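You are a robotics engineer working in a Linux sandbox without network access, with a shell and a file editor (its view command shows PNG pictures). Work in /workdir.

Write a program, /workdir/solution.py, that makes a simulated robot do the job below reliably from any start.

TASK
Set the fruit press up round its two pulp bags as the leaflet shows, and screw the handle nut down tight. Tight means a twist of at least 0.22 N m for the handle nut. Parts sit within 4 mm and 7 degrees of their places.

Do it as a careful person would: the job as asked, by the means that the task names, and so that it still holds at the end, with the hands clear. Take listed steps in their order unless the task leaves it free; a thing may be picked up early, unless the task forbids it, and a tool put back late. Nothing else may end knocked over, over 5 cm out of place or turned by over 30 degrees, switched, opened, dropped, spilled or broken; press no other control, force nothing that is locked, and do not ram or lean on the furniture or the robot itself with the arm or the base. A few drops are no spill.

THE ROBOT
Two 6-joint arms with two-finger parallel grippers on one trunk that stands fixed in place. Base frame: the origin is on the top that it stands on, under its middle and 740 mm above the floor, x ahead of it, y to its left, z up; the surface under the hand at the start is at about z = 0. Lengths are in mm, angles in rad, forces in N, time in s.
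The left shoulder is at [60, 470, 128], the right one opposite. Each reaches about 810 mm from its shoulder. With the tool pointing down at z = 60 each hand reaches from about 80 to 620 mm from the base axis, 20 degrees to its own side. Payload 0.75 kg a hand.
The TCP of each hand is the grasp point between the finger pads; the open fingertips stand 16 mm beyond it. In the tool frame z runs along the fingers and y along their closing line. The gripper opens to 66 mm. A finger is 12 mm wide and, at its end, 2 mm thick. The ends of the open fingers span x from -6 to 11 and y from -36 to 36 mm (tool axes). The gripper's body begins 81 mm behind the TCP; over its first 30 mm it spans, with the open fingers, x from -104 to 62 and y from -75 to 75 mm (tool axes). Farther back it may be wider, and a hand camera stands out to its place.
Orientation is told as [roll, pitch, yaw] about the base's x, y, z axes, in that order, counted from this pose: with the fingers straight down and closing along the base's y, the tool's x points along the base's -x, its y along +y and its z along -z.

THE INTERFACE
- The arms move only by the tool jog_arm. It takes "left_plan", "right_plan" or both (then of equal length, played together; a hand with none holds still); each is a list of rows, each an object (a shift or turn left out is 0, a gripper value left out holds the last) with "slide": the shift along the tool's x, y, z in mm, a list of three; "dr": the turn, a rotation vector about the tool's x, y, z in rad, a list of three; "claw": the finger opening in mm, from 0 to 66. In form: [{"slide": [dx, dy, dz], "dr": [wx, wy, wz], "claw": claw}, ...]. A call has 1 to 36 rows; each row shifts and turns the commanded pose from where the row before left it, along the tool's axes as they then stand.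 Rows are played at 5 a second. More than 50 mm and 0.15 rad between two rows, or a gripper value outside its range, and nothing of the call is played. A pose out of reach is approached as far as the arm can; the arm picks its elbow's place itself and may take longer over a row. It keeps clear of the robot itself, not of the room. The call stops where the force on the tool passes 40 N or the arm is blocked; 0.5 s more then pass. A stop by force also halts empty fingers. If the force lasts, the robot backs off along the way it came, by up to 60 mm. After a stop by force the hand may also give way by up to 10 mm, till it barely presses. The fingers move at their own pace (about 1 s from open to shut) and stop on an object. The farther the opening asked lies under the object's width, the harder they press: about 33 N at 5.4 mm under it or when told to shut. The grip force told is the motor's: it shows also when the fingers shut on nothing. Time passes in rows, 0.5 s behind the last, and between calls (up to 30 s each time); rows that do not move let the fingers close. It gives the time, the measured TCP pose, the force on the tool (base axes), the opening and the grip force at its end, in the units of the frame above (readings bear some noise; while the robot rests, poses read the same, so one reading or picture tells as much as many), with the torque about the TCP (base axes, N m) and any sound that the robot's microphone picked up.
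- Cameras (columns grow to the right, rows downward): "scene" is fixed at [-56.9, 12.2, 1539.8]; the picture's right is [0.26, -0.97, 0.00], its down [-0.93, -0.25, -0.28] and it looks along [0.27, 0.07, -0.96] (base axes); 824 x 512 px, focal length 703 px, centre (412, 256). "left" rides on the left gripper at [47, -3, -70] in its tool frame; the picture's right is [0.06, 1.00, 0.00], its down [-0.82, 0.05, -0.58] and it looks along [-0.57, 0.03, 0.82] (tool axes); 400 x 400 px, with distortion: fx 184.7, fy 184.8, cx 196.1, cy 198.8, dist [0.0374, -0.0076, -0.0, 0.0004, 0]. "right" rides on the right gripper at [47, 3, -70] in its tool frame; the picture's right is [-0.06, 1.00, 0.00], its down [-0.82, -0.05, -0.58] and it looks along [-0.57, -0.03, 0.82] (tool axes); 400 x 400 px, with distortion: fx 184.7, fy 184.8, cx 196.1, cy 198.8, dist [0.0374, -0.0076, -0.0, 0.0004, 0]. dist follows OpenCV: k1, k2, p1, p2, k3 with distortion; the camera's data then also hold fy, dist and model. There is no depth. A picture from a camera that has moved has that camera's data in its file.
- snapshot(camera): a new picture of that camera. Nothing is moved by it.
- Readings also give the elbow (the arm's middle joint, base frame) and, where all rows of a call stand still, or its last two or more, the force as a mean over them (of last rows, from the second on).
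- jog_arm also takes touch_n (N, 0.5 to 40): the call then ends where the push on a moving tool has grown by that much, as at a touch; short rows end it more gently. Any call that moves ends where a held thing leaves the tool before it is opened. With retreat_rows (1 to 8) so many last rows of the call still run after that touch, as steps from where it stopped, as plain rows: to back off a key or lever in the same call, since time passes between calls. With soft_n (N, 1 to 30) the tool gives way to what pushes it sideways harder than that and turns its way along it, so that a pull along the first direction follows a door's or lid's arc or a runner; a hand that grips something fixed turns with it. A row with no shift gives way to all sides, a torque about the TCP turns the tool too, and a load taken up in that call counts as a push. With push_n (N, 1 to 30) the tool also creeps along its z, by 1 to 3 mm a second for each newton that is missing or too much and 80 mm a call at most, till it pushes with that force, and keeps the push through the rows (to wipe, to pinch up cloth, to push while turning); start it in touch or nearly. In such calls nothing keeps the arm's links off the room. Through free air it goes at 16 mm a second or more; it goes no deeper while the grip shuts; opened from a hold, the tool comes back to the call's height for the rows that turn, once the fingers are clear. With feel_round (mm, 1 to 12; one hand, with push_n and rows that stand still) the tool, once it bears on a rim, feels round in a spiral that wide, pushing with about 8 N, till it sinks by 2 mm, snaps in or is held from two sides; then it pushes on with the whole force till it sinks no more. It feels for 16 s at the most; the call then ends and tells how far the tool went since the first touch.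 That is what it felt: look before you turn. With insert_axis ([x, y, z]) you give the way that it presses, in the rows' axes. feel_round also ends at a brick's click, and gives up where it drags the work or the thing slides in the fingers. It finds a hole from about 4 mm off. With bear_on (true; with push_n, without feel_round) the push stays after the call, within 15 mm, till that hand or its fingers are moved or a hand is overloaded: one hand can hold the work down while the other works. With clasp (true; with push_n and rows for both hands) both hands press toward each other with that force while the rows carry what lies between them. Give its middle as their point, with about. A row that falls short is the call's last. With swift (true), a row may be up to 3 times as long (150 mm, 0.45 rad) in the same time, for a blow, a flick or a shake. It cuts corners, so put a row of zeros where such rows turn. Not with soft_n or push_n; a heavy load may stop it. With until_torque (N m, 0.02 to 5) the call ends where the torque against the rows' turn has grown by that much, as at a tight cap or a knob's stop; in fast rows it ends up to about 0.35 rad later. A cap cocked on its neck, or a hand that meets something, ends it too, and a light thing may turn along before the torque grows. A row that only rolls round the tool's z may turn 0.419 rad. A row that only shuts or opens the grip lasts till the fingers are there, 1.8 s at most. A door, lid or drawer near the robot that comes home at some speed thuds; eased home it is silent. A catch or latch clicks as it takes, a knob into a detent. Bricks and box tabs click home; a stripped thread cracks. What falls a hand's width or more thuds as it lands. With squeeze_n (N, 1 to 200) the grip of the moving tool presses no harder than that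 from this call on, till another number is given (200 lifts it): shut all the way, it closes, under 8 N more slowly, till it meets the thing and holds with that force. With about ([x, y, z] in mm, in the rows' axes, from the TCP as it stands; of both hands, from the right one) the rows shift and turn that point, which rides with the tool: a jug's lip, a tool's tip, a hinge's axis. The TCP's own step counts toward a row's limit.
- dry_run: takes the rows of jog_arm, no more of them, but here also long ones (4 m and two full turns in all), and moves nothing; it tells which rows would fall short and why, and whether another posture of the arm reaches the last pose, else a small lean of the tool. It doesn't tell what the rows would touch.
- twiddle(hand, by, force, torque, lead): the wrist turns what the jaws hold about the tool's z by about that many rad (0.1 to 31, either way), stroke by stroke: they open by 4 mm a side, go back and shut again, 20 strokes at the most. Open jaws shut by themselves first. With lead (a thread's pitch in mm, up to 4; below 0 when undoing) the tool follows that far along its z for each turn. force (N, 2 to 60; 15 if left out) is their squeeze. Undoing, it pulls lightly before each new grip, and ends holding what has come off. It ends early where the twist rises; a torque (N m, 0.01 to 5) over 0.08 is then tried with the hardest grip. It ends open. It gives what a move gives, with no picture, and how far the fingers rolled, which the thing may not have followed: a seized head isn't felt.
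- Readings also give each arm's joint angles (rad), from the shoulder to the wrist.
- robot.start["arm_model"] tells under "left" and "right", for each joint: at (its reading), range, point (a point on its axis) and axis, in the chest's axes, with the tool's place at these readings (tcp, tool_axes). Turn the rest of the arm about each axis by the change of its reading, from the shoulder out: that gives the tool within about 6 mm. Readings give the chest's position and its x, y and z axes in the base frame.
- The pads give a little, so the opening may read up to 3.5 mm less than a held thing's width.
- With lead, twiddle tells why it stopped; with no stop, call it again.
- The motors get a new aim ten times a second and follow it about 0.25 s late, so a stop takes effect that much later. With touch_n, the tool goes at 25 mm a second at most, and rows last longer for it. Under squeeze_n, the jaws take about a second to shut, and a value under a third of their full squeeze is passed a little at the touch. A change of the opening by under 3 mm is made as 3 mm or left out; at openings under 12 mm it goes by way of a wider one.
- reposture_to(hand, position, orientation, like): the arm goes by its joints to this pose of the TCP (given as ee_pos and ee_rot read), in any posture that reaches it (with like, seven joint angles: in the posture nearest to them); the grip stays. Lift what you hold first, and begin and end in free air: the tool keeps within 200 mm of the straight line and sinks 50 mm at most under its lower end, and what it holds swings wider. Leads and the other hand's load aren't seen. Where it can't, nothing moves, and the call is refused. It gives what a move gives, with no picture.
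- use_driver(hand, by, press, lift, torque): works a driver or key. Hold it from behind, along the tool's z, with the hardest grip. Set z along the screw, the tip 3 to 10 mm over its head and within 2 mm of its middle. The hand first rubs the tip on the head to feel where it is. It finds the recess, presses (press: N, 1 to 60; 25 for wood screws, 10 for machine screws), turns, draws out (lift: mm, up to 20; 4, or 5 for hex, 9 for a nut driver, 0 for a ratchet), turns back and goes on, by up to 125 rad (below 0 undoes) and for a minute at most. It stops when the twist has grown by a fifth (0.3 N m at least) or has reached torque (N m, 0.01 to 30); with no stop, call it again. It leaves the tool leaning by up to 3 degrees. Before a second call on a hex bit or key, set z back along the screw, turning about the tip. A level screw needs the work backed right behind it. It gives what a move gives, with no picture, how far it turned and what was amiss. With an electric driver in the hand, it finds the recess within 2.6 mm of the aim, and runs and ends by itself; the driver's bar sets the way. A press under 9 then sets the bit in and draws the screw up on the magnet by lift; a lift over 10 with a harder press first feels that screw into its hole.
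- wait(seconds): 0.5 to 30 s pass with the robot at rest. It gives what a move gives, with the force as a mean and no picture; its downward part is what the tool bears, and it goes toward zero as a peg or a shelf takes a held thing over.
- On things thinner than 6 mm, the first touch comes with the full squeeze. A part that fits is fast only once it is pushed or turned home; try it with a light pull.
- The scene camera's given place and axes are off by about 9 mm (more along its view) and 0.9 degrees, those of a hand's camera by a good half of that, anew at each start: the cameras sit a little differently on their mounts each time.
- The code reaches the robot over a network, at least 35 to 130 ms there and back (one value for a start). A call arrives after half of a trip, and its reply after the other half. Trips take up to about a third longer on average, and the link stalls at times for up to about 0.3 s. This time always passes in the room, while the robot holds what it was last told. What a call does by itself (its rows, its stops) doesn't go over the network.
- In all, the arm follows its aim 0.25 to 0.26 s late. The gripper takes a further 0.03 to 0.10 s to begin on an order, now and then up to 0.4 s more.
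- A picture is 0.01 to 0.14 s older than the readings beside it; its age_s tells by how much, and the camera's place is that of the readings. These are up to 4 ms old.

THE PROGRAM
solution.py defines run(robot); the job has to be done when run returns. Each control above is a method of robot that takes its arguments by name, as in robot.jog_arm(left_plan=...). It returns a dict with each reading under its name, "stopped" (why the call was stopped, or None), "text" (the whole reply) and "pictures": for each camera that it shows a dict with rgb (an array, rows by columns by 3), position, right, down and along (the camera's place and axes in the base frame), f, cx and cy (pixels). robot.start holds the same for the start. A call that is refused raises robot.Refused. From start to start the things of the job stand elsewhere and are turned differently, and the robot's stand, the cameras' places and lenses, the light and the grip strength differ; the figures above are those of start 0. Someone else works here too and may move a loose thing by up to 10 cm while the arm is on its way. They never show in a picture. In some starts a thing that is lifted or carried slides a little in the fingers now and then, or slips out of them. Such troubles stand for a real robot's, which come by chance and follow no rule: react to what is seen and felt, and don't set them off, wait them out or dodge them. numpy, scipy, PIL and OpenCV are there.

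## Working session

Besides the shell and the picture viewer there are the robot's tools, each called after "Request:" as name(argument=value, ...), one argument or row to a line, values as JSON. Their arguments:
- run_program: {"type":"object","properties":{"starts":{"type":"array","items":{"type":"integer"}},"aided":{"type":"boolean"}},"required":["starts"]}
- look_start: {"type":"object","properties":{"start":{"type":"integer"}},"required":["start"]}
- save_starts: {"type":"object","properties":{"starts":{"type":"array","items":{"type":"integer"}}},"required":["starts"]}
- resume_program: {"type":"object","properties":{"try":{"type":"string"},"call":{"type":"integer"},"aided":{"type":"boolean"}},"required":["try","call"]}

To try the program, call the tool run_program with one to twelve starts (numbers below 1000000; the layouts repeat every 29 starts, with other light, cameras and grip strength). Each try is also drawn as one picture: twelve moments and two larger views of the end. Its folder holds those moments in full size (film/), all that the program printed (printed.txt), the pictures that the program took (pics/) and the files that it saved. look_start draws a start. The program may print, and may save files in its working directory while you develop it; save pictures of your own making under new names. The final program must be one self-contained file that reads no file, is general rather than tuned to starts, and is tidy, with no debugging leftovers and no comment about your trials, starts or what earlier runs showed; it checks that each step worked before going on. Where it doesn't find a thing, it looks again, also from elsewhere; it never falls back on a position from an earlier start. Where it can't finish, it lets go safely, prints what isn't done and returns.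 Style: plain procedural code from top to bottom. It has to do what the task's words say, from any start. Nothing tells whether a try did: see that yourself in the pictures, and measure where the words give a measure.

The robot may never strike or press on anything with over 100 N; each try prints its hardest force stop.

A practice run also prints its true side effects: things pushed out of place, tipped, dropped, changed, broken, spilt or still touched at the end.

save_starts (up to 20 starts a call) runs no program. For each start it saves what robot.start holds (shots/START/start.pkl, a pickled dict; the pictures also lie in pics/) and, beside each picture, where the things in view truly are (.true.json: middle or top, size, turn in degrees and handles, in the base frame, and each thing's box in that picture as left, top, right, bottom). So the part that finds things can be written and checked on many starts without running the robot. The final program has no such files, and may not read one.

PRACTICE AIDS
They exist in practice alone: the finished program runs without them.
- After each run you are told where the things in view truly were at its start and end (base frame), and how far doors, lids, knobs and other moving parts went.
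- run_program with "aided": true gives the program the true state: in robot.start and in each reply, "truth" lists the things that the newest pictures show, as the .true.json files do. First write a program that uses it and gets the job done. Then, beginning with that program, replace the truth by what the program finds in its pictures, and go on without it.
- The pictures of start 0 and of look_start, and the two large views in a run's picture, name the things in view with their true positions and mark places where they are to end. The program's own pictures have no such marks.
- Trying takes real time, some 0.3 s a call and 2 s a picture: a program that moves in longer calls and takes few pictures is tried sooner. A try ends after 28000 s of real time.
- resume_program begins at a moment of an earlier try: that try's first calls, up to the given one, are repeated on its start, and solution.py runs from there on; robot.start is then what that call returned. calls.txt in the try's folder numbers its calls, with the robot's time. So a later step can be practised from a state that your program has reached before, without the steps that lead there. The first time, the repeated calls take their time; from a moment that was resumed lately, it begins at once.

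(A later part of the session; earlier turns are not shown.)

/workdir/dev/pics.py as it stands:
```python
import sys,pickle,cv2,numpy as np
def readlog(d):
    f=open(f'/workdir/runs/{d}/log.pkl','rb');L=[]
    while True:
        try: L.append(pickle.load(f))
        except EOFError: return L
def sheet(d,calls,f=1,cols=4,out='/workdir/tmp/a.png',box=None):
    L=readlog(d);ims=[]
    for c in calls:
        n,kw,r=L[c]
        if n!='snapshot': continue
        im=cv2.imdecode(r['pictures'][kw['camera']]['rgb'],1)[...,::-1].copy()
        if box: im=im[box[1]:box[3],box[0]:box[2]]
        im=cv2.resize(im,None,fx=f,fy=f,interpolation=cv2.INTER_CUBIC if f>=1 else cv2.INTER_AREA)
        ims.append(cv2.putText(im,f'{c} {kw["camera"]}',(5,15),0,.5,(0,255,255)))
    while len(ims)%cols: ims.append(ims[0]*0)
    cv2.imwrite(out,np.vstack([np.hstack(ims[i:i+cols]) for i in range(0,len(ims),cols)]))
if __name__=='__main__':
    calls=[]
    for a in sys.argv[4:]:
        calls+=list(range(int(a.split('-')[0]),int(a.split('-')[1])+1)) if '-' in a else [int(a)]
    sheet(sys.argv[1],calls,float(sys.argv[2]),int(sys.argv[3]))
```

```bash
cd /workdir; cat src/80_plan.py
```

```text
# ---------------------------------------------------------------- planning

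PAD_CENTRE = np.array([4, 0, 9.0])
GAPE, STANDOFF, LIFT = 11.0, 70.0, 38.0
OVER_TABLE = np.array([45, 12])
ROUND = range(0, 360, 30)

# Grips for each stance of a thing: the pads' x and y, the lowest z of the fingertips, the tool's
# azimuths, the width between the pads and a price for being second best.
GRIPS = {
    "floor": [(0, 34, 7.5, [-90], 17, 0), (0, -34, 7.5, [90], 17, 0),
              (78, 0, 10, [90, -90], 5, 3), (-78, 0, 10, [90, -90], 5, 3)],
    "bag": [(0.2 - y * y / 400, y, 73, [90, -90], 41 - y * y / 200, abs(y) / 20)
            for y in (-19, 0, 19)],
    "stave": [(-1.9, 0, 96, [90, -90], 9.2, 0), (-2.5, 0, 92, [0, 180], 42, 0.5),
              (-2.1, -12, 96, [90], 9, 3), (-2.1, 12, 96, [-90], 9, 3)],
    "hoop": [(0, y, 2, [90, -90], 11, 0) for y in (-85, 85)],
    "board": [(-5.5, y, 19, ROUND, 9.8, 0) for y in (-26, 26)],
    "block": [(x, 0, 15, [0, 180], 24, 0) for x in (-22, 0, 22)]
             + [(-28, 0, 22, [0], 24, 4), (28, 0, 22, [180], 24, 4)],
    "plate": [(0, y, 5, [90, -90], 40, abs(y) / 60) for y in (-28, -15, 0, 15, 28)],
    "washer": [(0, 0, 2, ROUND, 41, 0)],
    "nut": [(0, 0, 14, [-25, 0, 25, 155, 180, 205], 35, 0)]}
FALLEN_GRIPS = {"stave": [[(x, 0, 1, [0, 180], 42, 1)] for x in (-24, 24)]}

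# In the leaflet's order. For each kind: its offset from the spindle and height over the tray, the
# turns about the spindle that give its places, and the stations on the way there, each as the
# distance outward from the place and the height above it.
STEPS = {kind: Record(offset=offset, turns=turns, stations=stations)
         for kind, offset, turns, stations in (
    ("floor", (0, 0, 1.2), [0], [(0, 216), (0, 11)]),
    ("bag", (31.5, 0, 7), [0, 180], [(30, 39), (0, 20)]),
    ("stave", (66.5, 0, 7.2), range(0, 360, 45), [(28, 33), (0, 21)]),
    ("hoop", (0, 0, 101.6), [0], [(0, 118), (0, 30)]),
    ("board", (29.5, 0, 99.3), [0, 180], [(22, 46), (0, 32)]),
    ("block", (0, 26, 115), [0, 180], [(18, 42), (0, 28)]),
    ("plate", (0, 0, 149.1), [0], [(0, 70), (0, 59)]),
    ("washer", (0, 0, 171), [0], [(0, 48), (0, 37)]),
    ("nut", (0, 0, 194.6), [0], [(0, 26), (0, 14)]))}


def make_grips(kind, shape):
    """All ways to hold a thing: tool poses in its frame, with widths, prices and stances."""
    poses, facts = [], []
    tables = [GRIPS[kind]] + FALLEN_GRIPS.get(kind, [])
    for number, (stance, table) in enumerate(zip(stances(kind, shape), tables)):
        for x, y, lowest, azimuths, width, price in table:
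            for azimuth, tilt, roll in corners(azimuths, range(0, 81, 10), (0, 180)) * DEG:
                tool = leaning(azimuth, tilt, roll)
                pad, tips = apply(tool, PAD_CENTRE)[0], apply(tool, corners((-1, 9), [0], [16]))
                poses.append(inv(stance) @ shift(x - pad[X], y - pad[Y], lowest - tips[:, Z].min()) @ tool)
                facts.append((width, price + (tilt / (50 * DEG)) ** 2, number))
    poses, (widths, prices, numbers) = np.array(poses), np.transpose(facts)
    gaps = cKDTree(shape.skin).query(apply(poses, hand_centres(widths + GAPE)),
                                     distance_upper_bound=40)[0] - HAND[:, 3]
    free = gaps.min(1) > 1
    return Record(poses=poses[free], widths=widths[free], prices=prices[free], stances=numbers[free])


def stance_of(thing):
    """The number of the stance that is most like the way the thing rests."""
    return (stances(thing.kind, thing.shape)[:, Z, :3] @ thing.pose[Z, :3]).argmax()


def free_places(w, kind):
    """The places still open to this kind; each is a list of poses that look alike."""
    step, alike = STEPS[kind], np.arange(0, 360, max(KINDS[kind].period, 60)) * DEG
    if kind == "nut":
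        alike = np.arange(0, 360, 30) * DEG
    places = [w.tray @ turn(Z, angle * DEG) @ shift(*step.offset) @ turn(Z, alike)
              for angle in step.turns]
    taken = [thing.pose[:3, 3] for thing in of_kind(w, kind) if thing.placed]
    return [place for place in places if all(norm(place[0, :3, 3] - spot) > 15 for spot in taken)]


def stations_to(w, kind, seat):
    """Where a thing pauses on its way to a seat in the press."""
    outward = unit((seat - w.tray)[:2, 3])
    return np.array([shift(*(out * outward), up) @ seat for out, up in STEPS[kind].stations])


def strain(joints):
    """A price for postures near the ends of the joints' ranges; infinite beyond them."""
    slack = np.minimum(joints - JOINT_LOW, JOINT_HIGH - joints)
    return np.nan_to_num((3 * np.clip(1 - slack / 0.3, 0, 1) ** 2).sum(-1), nan=np.inf)


def rate(room, arm, tools, openings, kind):
    """A price for each row of tool poses that a hand with such a thing is to pass through."""
    joints = reach(arm, tools)
    prices = (strain(joints) + burden(arm, joints, kind)).max(1)
    prices[~(abs(np.diff(joints, axis=1)).max((1, 2)) < 1.2)] = np.inf
    gaps = np.full(len(tools), FAR)
    for k in range(tools.shape[1]):
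        alive = np.isfinite(prices)
        if alive.any():
            gaps[alive] = np.minimum(gaps[alive], clearance(
                room, arm, joints[alive, k], openings[alive], far=14))
            prices[gaps < 0.5] = np.inf
    return prices + 6 * np.clip(1 - gaps / 14, 0, 1) ** 3


def pick_tools(pose, grips):
    """For each grip, the tool's way: looking, nearing, gripping and lifting."""
    tools = pose @ grips
    return np.stack([tools @ shift(z=-STANDOFF), tools @ shift(z=-25), tools,
                     shift(z=LIFT) @ tools], -3)


def put_tools(stations, seat, grips):
    """For each grip, the tool's way: through the stations, to the seat and back from it."""
    poses = [stations[0], (stations[0] + stations[-1]) / 2, stations[-1], seat]
    return np.stack([pose @ grips for pose in poses]
                    + [seat @ grips @ shift(z=-back) for back in (20, 55)], -3)


def pick_prices(w, thing):
    """The price of picking the thing up, for each arm and grip."""
    room, grips = make_room(w, [thing]), w.grips[thing.kind]
    tools = pick_tools(thing.pose, grips.poses)
    tools[grips.stances != stance_of(thing)] = np.nan
    return np.array([rate(room, arm, tools, grips.widths + GAPE, thing.kind) for arm in w.arms])


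def put_prices(w, room, kind, place):
    """The price of putting a thing in this place, for each of its seats, each arm and each grip."""
    grips = w.grips[kind]
    return np.array([[rate(room, arm, put_tools(stations_to(w, kind, seat), seat, grips.poses),
                           grips.widths + GAPE, kind) for arm in w.arms] for seat in place])


def cheapest(prices, count=1):
    """The indices of the lowest finite prices."""
    order = np.argsort(prices, axis=None)[:count]
    return [np.unravel_index(k, prices.shape) for k in order if np.isfinite(prices.flat[k])]


def make_move(w, thing, arm, grip, seat, final):
    grips = w.grips[thing.kind]
    stations = stations_to(w, thing.kind, seat) if final else shift(z=OVER_TABLE) @ seat
    return Record(thing=thing, arm=w.arms[arm], grip=grips.poses[grip], width=grips.widths[grip],
                  opening=grips.widths[grip] + GAPE, seat=seat, stations=stations, final=final,
                  stance=int(grips.stances[grip]))


def free_spots(shape, stance, room):
    """Poses in which a thing could rest on the open table, and a price for each."""
    spots = corners(np.arange(130, 650, 25), np.arange(-400, 401, 25), [15])
    reach_out = norm(apply(stance, shape.skin)[:, :2], axis=1).max()
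    gaps = np.min([room.query(spots + (0, 0, up), distance_upper_bound=250)[0]
                   for up in (0, 50, 100)], 0) - reach_out
    spots, gaps = spots[gaps > 18], gaps[gaps > 18]
    poses = shift(*spots.T[:2])[:, None] @ turn(Z, np.arange(0, 360, 20) * DEG) @ stance
    return poses.reshape(-1, 4, 4), np.repeat(3 * np.clip(1 - gaps / 80, 0, 1) ** 2, poses.shape[1])


def from_above(grips, stance):
    """No price for the grips that come from above in this stance, and an infinite one for others."""
    return np.where((stance @ grips.poses)[:, Z, Z] < -0.15, 0, np.inf)


def plan_regrip(w, thing, firsts, seconds, number=0):
    """A move to a spot on the table from which the thing can be taken with a better grip.

    firsts and seconds hold the prices, by arm and grip, of taking it now and of using that grip
    later; the number is that of its stance on the spot.
    """
    room, grips = make_room(w, [thing]), w.grips[thing.kind]
    stance = stances(thing.kind, thing.shape)[number]
    spots, crowding = free_spots(thing.shape, stance, room)
    firsts = firsts + from_above(grips, stance)
    seconds = np.where(grips.stances == number, seconds, np.inf)
    legs = []
    for prices in (firsts, seconds):
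        options = cheapest(prices, 10)
        totals = [prices[arm, grip] + strain(reach(w.arms[arm], spots @ grips.poses[grip]))
                  + strain(reach(w.arms[arm], spots @ grips.poses[grip] @ shift(z=-STANDOFF)))
                  for arm, grip in options]
        legs.append((options, np.reshape(totals, (len(options), len(spots)))))
    hope = crowding + sum(totals.min(0, initial=np.inf) for _, totals in legs)
    hope += np.random.default_rng(0).uniform(0, 1, len(hope))
    best, move = np.inf, None
    for (spot,) in cheapest(hope, 120):
        price, choices = crowding[spot], []
        for (options, totals), prices in zip(legs, (firsts, seconds)):
            arm, grip = options[totals[:, spot].argmin()]
            price += prices[arm, grip] + rate(room, w.arms[arm], pick_tools(
                spots[spot], grips.poses[[grip]]), grips.widths[[grip]] + GAPE, thing.kind)[0]
            choices.append((arm, grip))
        if price < best:
            best, move = price, make_move(w, thing, *choices[0], spots[spot], False)
    return move


def plan_turn(w, thing):
    """A grip at a slant, whose closing turns a thing that no hand can take as it stands."""
    room, grips, skin = make_room(w, [thing]), w.grips[thing.kind], thing.shape.skin[::2]
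    pivots = shift(*apply(grips.poses, PAD_CENTRE)[:, 0].T)
    best, move = np.inf, None
    for slant in (8, -8, 16, -16, 24, -24, 32, -32, 40, -40, 48, -48):
        tools = pivots @ turn(Z, slant * DEG) @ inv(pivots) @ grips.poses
        x, y, z = np.moveaxis(apply(inv(tools), skin), -1, 0)
        low, high = finger_section(z)[:2]
        between = (z < 16) & (x > low) & (x < high)
        left, right = y.min(1, where=between, initial=99), y.max(1, where=between, initial=-99)
        tools = tools @ shift(y=(left + right) / 2)
        turned = thing.pose @ tools @ inv(grips.poses)
        crowded = room.query(apply(turned, skin[::8]), distance_upper_bound=9)[0].min(1) < 5
        barred = np.where(crowded | (abs(right - left) > WIDE_OPEN - 7), np.inf, abs(slant) / 6)
        openings = np.minimum(abs(right - left) + GAPE, WIDE_OPEN)
        prices = barred + grips.prices + [
            rate(room, arm, pick_tools(thing.pose, tools), openings, thing.kind) for arm in w.arms]
        for arm, grip in cheapest(prices):
            if prices[arm, grip] < best:
                best, move = prices[arm, grip], make_move(w, thing, arm, grip, turned[grip], False)
                move.grip, move.opening, move.stations = tools[grip], openings[grip], None
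    return move


def plan_move(w, kind):
    """The next move for this kind: straight into the press if it can be, else to a new grip."""
    things = [thing for thing in of_kind(w, kind) if not thing.placed]
    places, prices = free_places(w, kind), w.grips[kind].prices
    picks = [pick_prices(w, thing) + prices for thing in things]
    room = make_room(w, [thing for thing in things if kind != "stave"])
    puts = [put_prices(w, room, kind, place) for place in places]
    direct = np.array([[(pick + put).min() for put in puts] for pick in picks])
    indirect = np.array([[pick.min() + (put + prices).min() + 5 + 10 * thing.regrips for put in puts]
                         for thing, pick in zip(things, picks)])
    pairs = list(zip(*linear_sum_assignment(np.minimum(np.minimum(direct, indirect), 100))))
    moves = []
    for i, j in pairs:
        if direct[i, j] <= indirect[i, j]:
            for seat, arm, grip in cheapest(picks[i] + puts[j]):
                move = make_move(w, things[i], arm, grip, places[j][seat], True)
                moves.append((direct[i, j] - move.width / 10, move))
    if moves:
        return min(moves, key=lambda item: item[0])[1]
    for i, j in sorted(pairs, key=lambda pair: indirect[pair]):
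        move = plan_regrip(w, things[i], picks[i], puts[j].min(0) + prices)
        if not move and stance_of(things[i]):
            raising = np.where(w.grips[kind].poses[:, Z, Z] < -0.6, [prices, prices], np.inf)
            move = plan_regrip(w, things[i], picks[i], raising, stance_of(things[i]))
        if move:
            return move
    for thing in sorted(things, key=lambda thing: thing.regrips):
        move = plan_turn(w, thing)
        if move:
            return move
    raise RuntimeError(f"no way to bring a {kind} to its place")


def with_things(w, things):
    return Record(**{**vars(w), "things": things})


def plan_fetch(w, kind):
    """A move that fetches a later part which the growing press would put out of reach, or None."""
    for thing in loose_things(w):
        if kind not in ("bag", "stave") or thing.kind in ("bag", "stave") or thing.regrips > 1:
            continue
        earlier = list(STEPS)[:list(STEPS).index(thing.kind)]
        coming = [make_thing(w, part, place[0]) for part in earlier for place in free_places(w, part)]
        staying = [item for item in w.things if item.placed or item.kind not in earlier]
        later = pick_prices(with_things(w, staying + coming), thing).min()
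        if later < 12:
            continue
        prices, now = w.grips[thing.kind].prices, pick_prices(w, thing)
        move = None
        if now.min() < later - 4:
            move = plan_regrip(with_things(w, w.things + coming), thing, now + prices, [prices, prices])
        elif np.isinf(later):
            move = plan_turn(w, thing)
        if move:
            return move
    return None


def holder_postures(move):
    """The postures that the working arm passes through as it picks the thing up and puts it down."""
    tools = pick_tools(move.thing.pose, move.grip)
    if move.stations is not None:
        tools = np.vstack([tools, put_tools(move.stations, move.seat, move.grip)])
    return solve_joints(move.arm, tools)


def cameras_on(arm, target, distances, tilts):
    """Postures from which the arm's camera has the target in its picture, above the fingers."""
    azimuth, tilt, roll, distance = np.array([(a * DEG, t * DEG, r * DEG, d) for a in range(0, 360, 20)
                                              for t in tilts for r in (0, 90, 180, 270)
                                              for d in distances]).T
    joints = reach(arm, shift(*target) @ leaning(azimuth, tilt, roll)
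                   @ shift(*(np.outer((0.26, 0, -0.97), distance) - arm.mount[:3, 3:])))
    return joints[strain(joints) < 2.5]


def visible_share(w, arms, points, scene):
    """How many of the points the first arm's camera would see, with the arms standing so."""
    view = Record(arm=arms[0], lens=arms[0].lens,
                  pose=tool_pose(arms[0], arms[0].joints) @ arms[0].mount)
    view.near = robot_depth(Record(arms=arms), view, (400, 400))
    points = apply(inv(view.pose), points)
    return (in_sight(view, points)[1] & ~hidden(view, points, scene)).mean()


def posed(arm, joints, opening):
    return Record(**{**vars(arm), "joints": joints, "opening": opening})


def plan_view(w, arm, other, room, scene, points, taken, lowest=0):
    """A posture from which the arm's camera sees the points well, and not from the places taken."""
    target = points.mean(0)
    joints = np.vstack([arm.joints, cameras_on(arm, target, (170, 220, 280, 350), (25, 42, 58, 72))])
    tools = tool_pose(arm, joints)
    rays = target - (tools @ arm.mount)[:, :3, 3]
    cosines = unit(rays) @ unit(target - np.reshape(taken, (-1, 3))).T
    sameness = np.where(cosines < 0.97, np.abs(cosines) ** (2 * len(taken)), np.inf).sum(1)
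    gaps = clearance(room, arm, joints, WIDE_OPEN, far=45)
    open_air = (gaps > 20) & (tools[:, Z, 3] > lowest) & (tools[:, X, 3] > 70)
    prices = (strain(joints) + norm(rays, axis=1) / 90 + 2.5 * sameness
              + np.where(open_air, (45 - gaps) / 20, np.inf)
              + np.sqrt(norm((joints - arm.joints) * JOINT_LEVERS, axis=1) / 700))
    best, choice = np.inf, None
    for (k,) in cheapest(prices, 60):
        if prices[k] < best:
            share = visible_share(w, [posed(arm, joints[k], WIDE_OPEN), other], points, scene)
            if prices[k] + 7 * (1 - share) < best and share > 0.1:
                best, choice = prices[k] + 7 * (1 - share), joints[k]
    return choice


def plan_watch(w, move):
    """A posture from which the free hand's camera sees the thing arrive, from another side."""
    skin = move.thing.shape.skin[::len(move.thing.shape.skin) // 60]
    postures = holder_postures(move)
    holder = posed(move.arm, postures[-4], move.width)
    room = make_room(w, extra=[arm_skin(holder, postures, move.opening), *apply(move.stations, skin)])
    return plan_view(w, other_arm(w, move.arm), holder, room,
                     [thing for thing in w.things if thing is not move.thing],
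                     apply(move.stations[[0, -1, -1]], skin).reshape(-1, 3),
                     [(tool_pose(holder, holder.joints) @ holder.mount)[:3, 3]])
```

```bash
cd /workdir; cat src/85_survey.py src/90_handle.py src/95_nut.py src/99_run.py
```

```text
# ---------------------------------------------------------------- getting to know the table

# Tool poses of the left arm for the survey: x, y, z, azimuth, tilt, roll; the right one mirrors them.
SURVEY = [(250, 250, 340, -45, 40, 150), (470, 220, 340, -60, 45, 130), (620, 300, 340, -40, 55, 180),
          (600, 410, 340, 0, 50, 160), (430, 410, 340, 20, 25, 110), (240, 130, 340, -90, 45, 90),
          (300, 410, 340, -30, 0, 0), (330, 200, 330, -70, 55, 0), (330, 400, 340, -100, 40, -60),
          (250, 330, 340, -20, 20, -100), (400, 330, 340, 0, 45, -140)]


def make_world(robot):
    w = Record(robot=robot, things=[], arms=[], fixtures=fixtures(), tray=None, move=None,
               shapes={kind: entry.make() for kind, entry in KINDS.items()})
    w.grips = {kind: make_grips(kind, w.shapes[kind]) for kind in GRIPS}
    for name, sense in (("left", -1), ("right", 1)):
        picture, stand = robot.start["pictures"][name], shift(60, -470.0 * sense, 128)
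        arm = Record(name=name, sense=sense, stand=stand, offsets=np.zeros(6), errors=np.zeros(18),
                     lead=np.zeros(6), load=None, white=np.array([128, 120, 108.0]))
        arm.lens = Record(fx=picture["f"], fy=picture["fy"], cx=picture["cx"], cy=picture["cy"],
                          k1=picture["dist"][0], k2=picture["dist"][1])
        arm.told = Record(sense=sense, stand=stand, offsets=np.zeros(6),
                          mount=inv(tool_reading(robot.start, arm)) @ camera_pose(picture))
        arm.mount = mount_from_fingers(arm, picture["rgb"], robot.start[name + "_grip_width"])
        w.arms.append(arm)
    take_readings(w, robot.start)
    return w


def swing(w, arm, goal):
    """Moves the joints straight to the goal; for use high above the table."""
    drive(w, arm, np.linspace(arm.joints, goal, 30)[1:], 44)
    return True


def rise_from_start(w):
    for arm in w.arms:
        outward = unit((arm.tool - arm.stand)[:3, 3] * (1, 1, 0))
        lean = step_pose(np.r_[0, 0, 0, np.cross(outward, (0, 0, 25 * DEG)) @ arm.tool[:3, :3]])
        glide(w, arm, shift(z=max(0, 335 - arm.tool[Z, 3])) @ arm.tool @ lean, 25)
    swing(w, w.arms[1], PARKED)


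def survey(w, move, swerve=0):
    """Pictures of the whole table from both hands."""
    views = []
    for arm in w.arms:
        move(w, other_arm(w, arm), PARKED)
        room, side = room_round(w, arm), -arm.sense
        for x, y, z, azimuth, tilt, roll in SURVEY:
            tool = shift(x, side * y, z) @ leaning(*np.array([
                side * (azimuth + swerve), tilt, side * roll]) * DEG)
            goal = np.clip(solve_joints(arm, tool), JOINT_LOW + 0.06, JOINT_HIGH - 0.06)
            if (move is swing or clearance(room, arm, goal, arm.opening) > 20) and move(w, arm, goal):
                views.append(look(w, arm))
    return views


def look_round(w, points, lowest, scene):
    """Pictures of these points from several sides, by the hands that can come near them."""
    views, target = [], points.mean(0)
    arms = sorted(w.arms, key=lambda arm: -norm(arm.stand[:3, 3] - target))
    for arm, wanted in zip(arms, (3, 7)):
        other = other_arm(w, arm)
        for attempt in range(wanted - len(views)):
            vantage = plan_view(w, arm, posed(other, PARKED, WIDE_OPEN), make_room(w), scene, points,
                                [view.pose[:3, 3] for view in views], lowest)
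            if vantage is not None and go(w, other, PARKED, WIDE_OPEN) and go(w, arm, vantage, WIDE_OPEN):
                views.append(look(w, arm))
    return views


def look_closely(w, thing):
    """Makes sure which way round a thing rests."""
    points = apply(thing.pose, thing.shape.skin[::len(thing.shape.skin) // 60])
    views = look_round(w, points, 60, [item for item in w.things if item is not thing])
    refit(w, views, thing, look_alikes(w, thing.kind, thing.pose))


def find_again(w, spot):
    """Looks round a spot, and then over the whole table, until no thing is missing."""
    known = list(w.things)
    if spot is not None:
        points = np.vstack([circle(radius, 25, 12, spot[:2]) for radius in (30, 70, 110)])
        area = [(at - 190, at + 190) for at in spot[:2]]
        update_map(w, look_round(w, points, 165, w.things), area)
    for swerve in (20, -20, 0):
        if missing(w):
            update_map(w, survey(w, go, swerve), WHOLE_TABLE)
    for thing in loose_things(w):
        if not upright(thing.pose) and not any(thing is item for item in known):
            look_closely(w, thing)


# ---------------------------------------------------------------- picking and placing

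SQUEEZE = {"bag": 15}
IN_HAND_DOUBT = spread(2.5, 1, 2.5, 1.5, 3, 1.5)
FIXED_DOUBT = spread(0.15, 0.15, 0.15, 0.05, 0.05, 0.1)
SEATED_DOUBT = spread(0.4, 0.4, 0.3, 0.3, 0.3, 0.4)


def make_way(w, move):
    """Parks the free arm if it stands where the working one has to go."""
    other = other_arm(w, move.arm)
    swept = cKDTree(arm_skin(move.arm, holder_postures(move), move.opening))
    if clearance(swept, other, other.joints, other.opening) < 19:
        travel(w, other, PARKED)


def locate(w, arm, thing):
    """Finds the thing afresh in a picture from the hand that is about to take it."""
    view, expected = look(w, arm), thing.pose
    trials = [make_thing(w, thing.kind, pose, resting_doubt(pose, 4, 5, 0.7))
              for pose in (look_alikes(w, thing.kind, expected) if upright(expected) else [expected])]
    others = [item for item in w.things if item is not thing]
    for trial in trials:
        for spans in ((8, 5), (3, 2)):
            adjust([view], [trial], others + [trial], spans, free_views=False)
        trial.merit = trial.support * filling([view], trial, others)[0]
    if trials[0].merit < max(0.25, max(trial.merit for trial in trials) - 0.15):
        w.things = others
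        raise RuntimeError(f"a {thing.kind} is no longer as it was")
    thing.pose, thing.support, thing.merit = trials[0].pose, trials[0].support, trials[0].merit


def take_hold(w, move):
    """Looks at the thing from close by, goes in and shuts the fingers on it."""
    arm, thing = move.arm, move.thing
    locate(w, arm, thing)
    tool = thing.pose @ move.grip
    glide(w, arm, tool @ shift(z=-min(32, 12 + move.width)), 14)
    glide(w, arm, tool, 7)
    settle(w, arm, tool, 1.2)
    set_fingers(w, arm, 0, squeeze_n=SQUEEZE.get(thing.kind, 200))


def let_go(w, arm, opening):
    if arm.load:
        arm.load.held, arm.load = False, None
    set_fingers(w, arm, opening)
    glide(w, arm, arm.tool @ shift(z=-55), 9)


def pick(w, move):
    arm, thing = move.arm, move.thing
    take_hold(w, move)
    if not move.width - 6 < arm.opening < move.width + 3:
        let_go(w, arm, move.opening)
        raise RuntimeError(f"the grip on a {thing.kind} missed")
    thing.held, arm.load, arm.grip, arm.held_width = True, thing, inv(move.grip), arm.opening
    lifted = shift(z=LIFT) @ arm.tool
    glide(w, arm, lifted, 8)
    settle(w, arm, lifted, 4)


def press_parts(w):
    """The base and all that is in the press, as fixed marks for the cameras."""
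    marks = [thing for thing in w.things if thing.kind == "base" or thing.placed]
    for thing in marks:
        thing.doubt = FIXED_DOUBT if thing.kind == "base" else SEATED_DOUBT
    return marks + [make_thing(w, "spindle", marks[0].pose, FIXED_DOUBT)]


def fit_to_press(w, views, thing, span, carrier=None):
    """Fits the thing in views that are themselves fitted to the press."""
    marks = press_parts(w)
    poses = [mark.pose for mark in marks]
    for spans in ((span, 0.6 * span), (2.5, 2)):
        adjust(views, [thing] + marks, w.things, spans, carrier)
        for mark, pose in zip(marks, poses):
            mark.pose = pose


def seek_load(w, arm, view):
    """Finds a load that has sagged or turned in the fingers."""
    thing, pads = arm.load, arm.tool @ shift(*PAD_CENTRE)
    trials = []
    for sag, degrees, _ in corners((0, -6), (0, -8, 8, -16, 16, -26, 26), [0]):
        pose = shift(z=sag) @ pads @ turn(Y, degrees * DEG) @ inv(pads) @ arm.tool @ arm.grip
        trial = make_thing(w, thing.kind, pose, thing.doubt)
        scene = [trial if item is thing else item for item in w.things]
        adjust([view], [trial], scene, (9, 5, 2.5), free_views=False)
        trials.append((trial.support * filling([view], trial, scene)[0] - abs(degrees) / 300, trial.pose))
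    thing.pose = max(trials, key=lambda trial: trial[0])[1]


def measure_load(w, arm, watcher, span):
    """Measures how the load sits in the fingers, against the press."""
    views = [look(w, camera) for camera in (arm, watcher) if camera]
    thing, axes = arm.load, inv(arm.grip) @ shift(*PAD_CENTRE)
    thing.doubt = twists(axes) @ IN_HAND_DOUBT
    fit_to_press(w, views, thing, span, views[0])
    if thing.support < 0.3:
        views = [look(w, camera) for camera in (arm, watcher) if camera]
        seek_load(w, arm, views[0])
        fit_to_press(w, views, thing, 5, views[0])
    arm.grip = inv(arm.tool) @ thing.pose


def foot_points(arm):
    shape = arm.load.shape
    return apply(arm.grip, corners(*np.c_[shape.low, shape.high][:2] * 0.8, [0]))


def bring_over(w, move, station, watcher):
    """Holds the load at the station, as the cameras see it."""
    arm = move.arm
    for attempt in range(3):
        settle(w, arm, station @ inv(arm.grip), 1.5, foot_points(arm))
        measure_load(w, arm, watcher, 5)
        if misfit(arm.tool, station @ inv(arm.grip), foot_points(arm)) < 3:
            break
    settle(w, arm, station @ inv(arm.grip), 0.9, foot_points(arm))


def height_over(thing, seat):
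    return thing.pose[Z, 3] - seat[Z, 3]


def jiggle(w, arm):
    """Shakes the load a little sideways and about its upright, to let it drop into its place."""
    pose, phase = arm.load.pose, np.linspace(0, 1, 34)[1:]
    swell = np.sin(np.pi * phase) ** 0.7
    poses = (shift(*(5 * swell * [np.cos(8 * np.pi * phase), np.sin(8 * np.pi * phase)])) @ pose
             @ turn(Z, 2.5 * DEG * swell * np.sin(5 * np.pi * phase)))
    drive(w, arm, solve_joints(arm, poses @ inv(arm.grip)), 5)


def lower(w, arm, seat):
    """Lowers the load to its seat in short steps; tells whether it got there."""
    owed, jiggles = 0.0, 0
    while height_over(arm.load, seat) > 0.3:
        height = height_over(arm.load, seat)
        if owed > 3.5 and height < 3:
            break
        if owed > 6:
            if jiggles == 2:
                return False
            jiggles, step = jiggles + 1, 0
            jiggle(w, arm)
        else:
            step = min(height + 1.2, 9, 9 - owed)
            aside = np.clip(0.5 * (seat - arm.load.pose)[:2, 3], -1, 1)
            glide(w, arm, shift(*aside, -step) @ arm.tool, 3)
        owed = max(0, owed + step - height + height_over(arm.load, seat))
    return True


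def put(w, move, watcher):
    arm = move.arm
    travel(w, arm, solve_joints(arm, move.stations[0] @ inv(arm.grip)))
    measure_load(w, arm, watcher, 10)
    settle(w, arm, move.stations[0] @ inv(arm.grip), 2 if move.final else 6, foot_points(arm))
    for attempt in range(4):
        glide(w, arm, move.stations[-1] @ inv(arm.grip), 6)
        bring_over(w, move, move.stations[-1], watcher)
        if lower(w, arm, move.seat):
            return let_go(w, arm, move.opening)
    raise RuntimeError(f"a {move.thing.kind} does not go down into its place")


def check_seat(w, move):
    """Looks whether the thing sits in its place, and marks it as placed if so."""
    thing, views = move.thing, [look(w, arm) for arm in w.arms]
    thing.pose, thing.doubt = move.seat, spread(1.2, 1.2, 1, 1.2, 1.2, 1.5)
    fit_to_press(w, views, thing, 5)
    error = pose_step(inv(move.seat) @ thing.pose)
    thing.placed = (thing.support > 0.25 and filling(views, thing, w.things)[0] > 0.6
                    and norm(error[:3]) < 4 and norm(error[3:]) < 7 * DEG)
    if not thing.placed:
        raise RuntimeError(f"a {thing.kind} does not sit right")


def carry_out(w, move):
    arm, thing, watcher = move.arm, move.thing, None
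    make_way(w, move)
    travel(w, arm, holder_postures(move)[0], move.opening)
    if move.stations is None:
        take_hold(w, move)
        let_go(w, arm, move.opening)
    else:
        vantage = plan_watch(w, move) if move.final else None
        if vantage is not None and go(w, other_arm(w, arm), vantage, WIDE_OPEN):
            watcher = other_arm(w, arm)
        pick(w, move)
        put(w, move, watcher)
    if move.final:
        check_seat(w, move)
    else:
        thing.pose, thing.regrips = move.seat, thing.regrips + 1


# ---------------------------------------------------------------- screwing the nut down

HUB_WIDTH, OVER_HANDLES, PITCH, LOOSE = 35.0, 23.0, 2.0, 52.0
NOTCH = 5 * DEG
# Twists in N m, as the motors tell them: the one aimed at, and the least that is taken as tight.
TIGHT, TIGHT_ENOUGH = 0.45, 0.36


def hub_grip(tilt, roll):
    """A tool pose that holds the nut's hub above its handles, in the nut's frame."""
    tool = leaning(0, tilt, roll)
    pad, tips = apply(tool, PAD_CENTRE + (0, 0, 3))[0], apply(tool, corners((-1, 9), [0], [16]))
    return shift(-pad[X], -pad[Y], OVER_HANDLES - tips[:, Z].min()) @ tool


def hub_tools(w, wrench, azimuths, heights):
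    return w.tray @ turn(Z, azimuths) @ shift(z=heights) @ wrench.grip


def plan_strokes(w, nut):
    """The arm, grip and falling azimuths that give a long, easy stroke round the spindle."""
    room, best, choice = make_room(w, [nut]), 0, None
    for arm in w.arms:
        ahead = inv(w.tray) @ arm.stand
        azimuths = np.arctan2(-ahead[Y, 3], -ahead[X, 3]) + NOTCH * np.arange(15, -16, -1)
        for tilt, roll in corners(range(10, 61, 5), (0, 180), [0])[:, :2] * DEG:
            wrench = Record(arm=arm, grip=hub_grip(tilt, roll))
            tools = hub_tools(w, wrench, azimuths[:, None], height_over(nut, w.tray) + np.array([-15, 15]))
            easy = rate(room, arm, tools, np.full(len(tools), LOOSE), None) < 3
            span = min(np.argmin(np.r_[half, False]) for half in (easy[15:], easy[15::-1])) - 1
            if span * np.cos(tilt) > best:
                best, choice = span * np.cos(tilt), wrench
                wrench.azimuths = azimuths[15 - span:16 + span]
    if choice is None:
        raise RuntimeError("no hand can turn the nut")
    return choice


def hub_azimuth(w, wrench):
    """The azimuth that the hand has got to."""
    middle = wrench.azimuths.mean()
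    return middle + wrap(heading(inv(w.tray) @ wrench.arm.tool @ inv(wrench.grip)) - middle)


def grip_hub(w, wrench, nut):
    """Looks how far down the nut is, and takes its hub at the beginning of a stroke."""
    arm = wrench.arm
    nut.placed, nut.doubt = False, spread(0.5, 0.5, 1.5, 1, 1, 10)
    fit_to_press(w, [look(w, arm)], nut, 6)
    nut.placed = True
    settle(w, arm, hub_tools(w, wrench, wrench.azimuths[0], height_over(nut, w.tray)), 1.6)
    set_fingers(w, arm, 0, squeeze_n=200)
    if abs(arm.opening - HUB_WIDTH) > 4:
        raise RuntimeError("the grip on the nut's hub missed")


def turn_hub(w, wrench, nut, azimuths, pace, **options):
    """Turns the nut through these azimuths, bearing lightly on it; tells whether the twist rose."""
    arm, start = wrench.arm, hub_azimuth(w, wrench)
    heights = height_over(nut, w.tray) - 1.5 + PITCH * (azimuths - start) / (2 * np.pi)
    stop = drive(w, arm, solve_joints(arm, hub_tools(w, wrench, azimuths, heights)), pace, **options)
    turned = hub_azimuth(w, wrench) - start
    nut.pose = nut.pose @ turn(Z, turned) @ shift(z=PITCH * turned / (2 * np.pi))
    return bool(stop) or arm.torque[Z] > 0.2


def tighten(w, wrench):
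    """Turns on in small steps until the nut is tight; returns the greatest twist."""
    arm, peak = wrench.arm, 0.0
    for _ in range(14):
        glide(w, arm, w.tray @ turn(Z, -3.5 * DEG) @ inv(w.tray) @ arm.tool, 8)
        peak = max(peak, arm.torque[Z])
        if peak > TIGHT or (peak > TIGHT_ENOUGH and arm.torque[Z] < peak - 0.1):
            break
    return peak


def swing_back(w, wrench, nut):
    """Lets go of the hub and takes the open fingers back over the handles."""
    set_fingers(w, wrench.arm, LOOSE)
    azimuths = np.linspace(hub_azimuth(w, wrench), wrench.azimuths[0], 25)[1:]
    heights = height_over(nut, w.tray) + np.minimum(6, 1.5 * np.minimum(range(2, 26), range(23, -1, -1)))
    drive(w, wrench.arm, solve_joints(wrench.arm, hub_tools(w, wrench, azimuths, heights)), 44)


def screw_down(w):
    """Runs the nut down to the washer stroke by stroke, and tightens it."""
    nut, washer = of_kind(w, "nut")[0], of_kind(w, "washer")[0]
    wrench = plan_strokes(w, nut)
    arm, snug = wrench.arm, False
    first = hub_tools(w, wrench, wrench.azimuths[0], height_over(nut, w.tray))
    travel(w, other_arm(w, arm), PARKED)
    travel(w, arm, solve_joints(arm, shift(z=28) @ first), LOOSE)
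    glide(w, arm, first, 7)
    for _ in range(40):
        grip_hub(w, wrench, nut)
        gap = height_over(nut, washer.pose) - washer.shape.high[Z]
        if snug and tighten(w, wrench) > TIGHT_ENOUGH:
            let_go(w, arm, LOOSE)
            if gap > 3:
                raise RuntimeError("the nut binds before it is down")
            return
        snug = not snug and turn_hub(w, wrench, nut, wrench.azimuths[1:], 44 if gap > 2.2 else 26,
                                     until_torque=0.25 if gap > 2.2 else 0.15)
        swing_back(w, wrench, nut)
    raise RuntimeError("the nut does not get tight")


# ---------------------------------------------------------------- the job

def set_aside(w, move):
    """Takes a load that has not found its place back to the table."""
    arm, thing = move.arm, move.thing
    if move.final and norm(thing.pose[:2, 3] - move.seat[:2, 3]) < 15:
        for station in move.stations[::-1]:
            if height_over(thing, station) < 0:
                glide(w, arm, station @ inv(arm.grip), 5)
    elif thing.pose[Z, 3] < LIFT:
        glide(w, arm, shift(z=LIFT) @ arm.tool, 8)
    measure_load(w, arm, None, 10)
    room, grips = room_round(w, arm), inv(arm.grip)[None]
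    spots, prices = free_spots(thing.shape, stances(thing.kind, thing.shape)[move.stance], room)
    prices += strain(reach(arm, spots @ grips)) + norm((spots - thing.pose)[:, :3, 3], axis=1) / 300
    for (spot,) in cheapest(prices, 200):
        tools = pick_tools(shift(z=5) @ spots[spot], grips)
        if rate(room, arm, tools, np.array([move.opening]), thing.kind)[0] < 8:
            move.seat, move.stations, move.final = spots[spot], shift(z=OVER_TABLE) @ spots[spot], False
            return put(w, move, None)
    raise RuntimeError(f"there is no room to set a {thing.kind} down")


def free_hands(w):
    """Sets down what a hand holds, and draws the hands back from whatever they are close to."""
    for arm in w.arms:
        if arm.load:
            set_aside(w, w.move)
        elif clearance(make_room(w), arm, arm.joints, arm.opening) < 12:
            let_go(w, arm, min(max(arm.opening + GAPE, 20), WIDE_OPEN))


def next_kind(w):
    """The first kind in the leaflet's order that is not all in place."""
    for kind in STEPS:
        if sum(thing.placed for thing in of_kind(w, kind)) < KINDS[kind].count:
            return kind
    return None


def work_on(w):
    """Carries on with the job from where it stands, to its end or to the next mishap."""
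    free_hands(w)
    find_again(w, middle_of(w.move.thing) if w.move else None)
    while next_kind(w):
        w.move = None
        if next_kind(w) in missing(w):
            raise RuntimeError(f"a {next_kind(w)} is not to be found")
        w.move = plan_fetch(w, next_kind(w)) or plan_move(w, next_kind(w))
        carry_out(w, w.move)
    w.move = None
    screw_down(w)


def assemble(w):
    """Does the job, trying again after mishaps as long as that gets it further; tells if it is done."""
    placed, fruitless = 0, 0
    while fruitless < 6:
        try:
            work_on(w)
            return True
        except (RuntimeError, w.robot.Refused) as mishap:
            print(f"Mishap: {mishap}.")
        before, placed = placed, sum(thing.placed for thing in w.things)
        fruitless = 1 if placed > before else fruitless + 1
    return False


def withdraw(w):
    """Leaves the hands empty and clear of the press."""
    try:
        free_hands(w)
        for arm in w.arms:
            go(w, arm, PARKED)
    except (RuntimeError, w.robot.Refused) as mishap:
        print(f"The hands could not withdraw: {mishap}.")


def run(robot):
    w = make_world(robot)
    rise_from_start(w)
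    map_table(w, survey(w, swing))
    w.tray = of_kind(w, "base")[0].pose @ shift(z=49)
    done = assemble(w)
    withdraw(w)
    if done:
        print("The press is set up and its nut is tight.")
    else:
        left = [kind for kind in STEPS
                if sum(thing.placed for thing in of_kind(w, kind)) < KINDS[kind].count]
        print(f"Not done: {''.join(f'placing the {kind}, ' for kind in left)}tightening the nut.")
```

```bash
cd /workdir; ls dev; cat dev/trailer.py dev/hooks.py dev/cases.py
```

```text
P.py
__pycache__
build.py
cases.py
ed.py
fake.py
fit.py
hooks.py
kin.py
logs.py
mkbench.py
models.py
mv.py
pics.py
plot.py
shapefit.py
sheet.py
sim.py
surv.py
trailer.py
truth.py


# ================================================================ DEV ONLY
import pickle as _pk, time as _tm, os as _os, traceback as _tb, sys as _sys
np.set_printoptions(precision=2, suppress=True, linewidth=220)
_D = Record(calls=0, time=0.0, cpu0=_tm.process_time(), log=None, n=0)


def say(*a):
    print(f"[{_D.calls} {_D.time:.0f}s]", *a, flush=True)


class _Proxy:
    def __init__(s, robot):
        s.r, s.start, s.Refused = robot, robot.start, getattr(robot, "Refused", Exception)
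        s.put("start", {}, robot.start)

    def put(s, name, kw, reply):
        _D.time = reply.get("time", _D.time)
        if _D.log is None:
            return
        r = dict(reply)
        r["pictures"] = {c: dict(p, rgb=cv2.imencode(".png", np.asarray(p["rgb"], np.uint8))[1])
                         for c, p in (r.get("pictures") or {}).items()}
        _pk.dump((name, kw, r), _D.log); _D.log.flush()

    def __getattr__(s, name):
        def call(**kw):
            reply = getattr(s.r, name)(**kw)
            _D.calls += 1
            s.put(name, kw, reply)
            return reply
        return call


def save_state(w, tag):
    if _D.log is None:
        return
    d = dict(vars(w))
    for k in ("robot", "shapes", "grips", "fixtures"):
        d.pop(k)
    shapes = [t.shape for t in w.things]
    for t in w.things:
        t.shape = None
    _pk.dump(d, open(f"state_{tag}.pkl", "wb"))
    for t, s in zip(w.things, shapes):
        t.shape = s


def load_state(path, robot):
    w = Record(robot=robot, fixtures=fixtures(), shapes={k: e.make() for k, e in KINDS.items()},
               **_pk.load(open(path, "rb")))
    w.grips = {k: make_grips(k, w.shapes[k]) for k in GRIPS}
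    for t in w.things:
        t.shape = w.shapes[t.kind]
    return w


def _hook(name, after=None, before=None):
    if name not in globals():
        return
    f = globals()[name]

    def g(*a, **k):
        if before:
            before(*a, **k)
        r = f(*a, **k)
        if after:
            after(r, *a, **k)
        return r
    globals()[name] = g


_hook("map_table", lambda r, w, v: say("map", len(w.things), "cpu %.0f" % (_tm.process_time() - _D.cpu0),
      " ".join("%s %.2f" % (t.kind[:2], t.merit) for t in w.things if t.merit < 0.4)))
#HOOKS
_run = run


def run(robot, record=True):
    _D.log = open("log.pkl", "wb") if record else None
    try:
        _run(_Proxy(robot))
    except Exception:
        say("CRASH", _tb.format_exc()[-600:])
    say("END cpu %.0f" % (_tm.process_time() - _D.cpu0), "MB", __import__("resource").getrusage(0).ru_maxrss // 1024)
_T = Record(f=None)


def tr(*a):
    if _T.f is None:
        _T.f = open("trace.txt", "w") if _D.log else _sys.stdout
    print(f"[{_D.calls} {_D.time:.0f}]", *a, file=_T.f, flush=True)


def _d(a, b):
    s = pose_step(inv(a) @ b)
    return "(%.1f %.1f %.1f | %.1f %.1f %.1f)" % (*s[:3], *(s[3:] / DEG))


def _plan0(w, kind):
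    _D.n += 1
    save_state(w, "%02d_%s_c%d" % (_D.n, kind, _D.calls))


def _plan1(m, w, kind):
    tr("==== MOVE", _D.n, m.thing.kind, m.arm.name, "final" if m.final else "turn" if m.stations is None else "regrip",
       "tilt %.0f w %.0f" % (np.arccos(-m.grip[2, 2]) / DEG, m.width), "from", m.thing.pose[:2, 3].round(), "to", m.seat[:2, 3].round(),
       "cpu %.0f" % (_tm.process_time() - _D.cpu0))


_hook("plan_move", _plan1, _plan0)
_hook("locate", lambda r, w, a, t: tr("locate", _d(_T.p, t.pose), "sup %.2f merit %.2f n %d" % (t.support, t.merit, t.points_seen)),
      lambda w, a, t: setattr(_T, "p", t.pose))
_hook("fit_to_press", lambda r, w, v, t, s, c=None: tr("fit" if c else "CHECK", _d(_T.p, t.pose), "sup %.2f n %d" % (t.support, t.points_seen),
      "views", *["%.2f/%d" % (x.support, x.points_seen) + _d(tool_pose(x.arm, x.joints) @ x.arm.mount, x.pose) for x in v]),
      lambda w, v, t, s, c=None: setattr(_T, "p", t.pose))
_hook("check_seat", lambda r, w, m: tr("seated", _d(m.seat, m.thing.pose)))
_hook("settle", lambda r, w, a, tool, *p: tr("settle %d calls" % (_D.calls - _T.c), "%.1f" % misfit(a.tool, tool, p[1] if len(p) > 1 else np.array([[4, 0, 16.]]))),
      lambda *a: setattr(_T, "c", _D.calls))
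_hook("glide", lambda r, w, a, tool, *p: tr("   glide %.0f" % norm((_T.g - tool)[:3, 3]), "err", ((a.tool @ inv(tool) @ _T.f0(a, tool)) - _T.f0(a, tool))[:3, 3].round(1), "F", a.force, "Tz %.2f" % a.torque[2]),
      lambda w, a, *p: setattr(_T, "g", a.tool))
_T.f0 = lambda a, tool: tool @ a.grip if a.load else tool
_hook("set_fingers", lambda r, w, a, o, **k: tr("fingers", o, "->", a.opening))
_hook("go", lambda r, w, a, g, *o: tr("travel", r, a.name, "err %.1f" % norm((a.tool - tool_pose(a, g))[:3, 3])))
_hook("find_route", lambda r, *a: tr("   route", None if r is None else "%d pts mingap %.0f" % (len(r[1]), r[1].min())))
_hook("lower", lambda r, w, a, seat: tr("lower", r, _d(seat, a.load.pose)))
_hook("jiggle", lambda r, w, a: tr("jiggle z", a.load.pose[2, 3].round(1)))

_hook("work_on", None, lambda w: (tr("RECOVER"), save_state(w, "rec_c%d" % _D.calls)))
_hook("screw_down", None, lambda w: (tr("==== SCREW"), save_state(w, "screw_c%d" % _D.calls)))
_hook("plan_fetch", lambda m, w, k: m and (tr("FETCH"), _plan1(m, w, k)))
_hook("grip_hub", lambda r, w, wr, nut: tr("hub h %.1f" % height_over(nut, w.tray), "sup %.2f" % nut.support))
_hook("turn_hub", lambda r, w, wr, *a, **k: tr("stroke", r, "az %.0f" % ((hub_azimuth(w, wr) - wr.azimuths[0]) / DEG), "T", wr.arm.torque, "F", wr.arm.force))
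_hook("tighten", lambda r, w, wr: say("tighten %.2f" % r))
_hook("jog", lambda r, *a, **k: r and tr("STOP", r))
_hook("seek_load", lambda r, w, a, v: tr("seek", _d(a.tool @ a.grip, a.load.pose)))
_hook("filling", lambda r, v, t, s: _sys._getframe(2).f_code.co_name == "check_seat" and tr("fill %.2f" % r[0]))
_hook("update_map", lambda r, w, v, a: tr("update_map", len(v), "views; missing", missing(w), " ".join("%s %.2f%s" % (t.kind[:2], t.merit, "" if upright(t.pose) else "L") for t in loose_things(w))))
_hook("look_closely", lambda r, w, t: tr("closely", t.merit, t.pose[:3]))
from logs import *
import pics as _p
_L={}
def log(d):
    if d not in _L: _L.clear();_L[d]=readlog(d)
    return _L[d]
def views_between(w,d,c0,c1):
    V=[];L=log(d)
    for i in range(max(0,c0-3),c1+1):
        n,kw,r=L[i]
        if 'left_ee_pos' in r: take_readings(w,r)
        if n=='snapshot' and i>c0:
            a=w.arms[kw['camera']=='right'];p=r['pictures'][a.name];v=make_view(w,a,dict(p,rgb=cv2.imdecode(p['rgb'],1)));v.i=i;v.truth=r.get('truth');V.append(v)
    return V
_S={}
def fast_state(f):
    if not _S:
        _S['shapes']={k:e.make() for k,e in KINDS.items()};_S['fixtures']=fixtures();_S['grips']={k:make_grips(k,_S['shapes'][k]) for k in STEPS}
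    w=Record(robot=None,**_S,**(pickle.load(open(f,'rb')) if isinstance(f,str) else pickle.loads(f)))
    for t in w.things+([w.move.thing] if w.move else []): t.shape=w.shapes[t.kind]
    return w
DROPS=sorted(glob.glob('/workdir/runs/018_*/state_drop*'))
def drop(k):
    f=DROPS[k];d=f.split('/')[3];w=fast_state(f);kind,mode,spot,c0,c1=w.case
    return w,kind,spot,views_between(w,d,c0,c1),d
```

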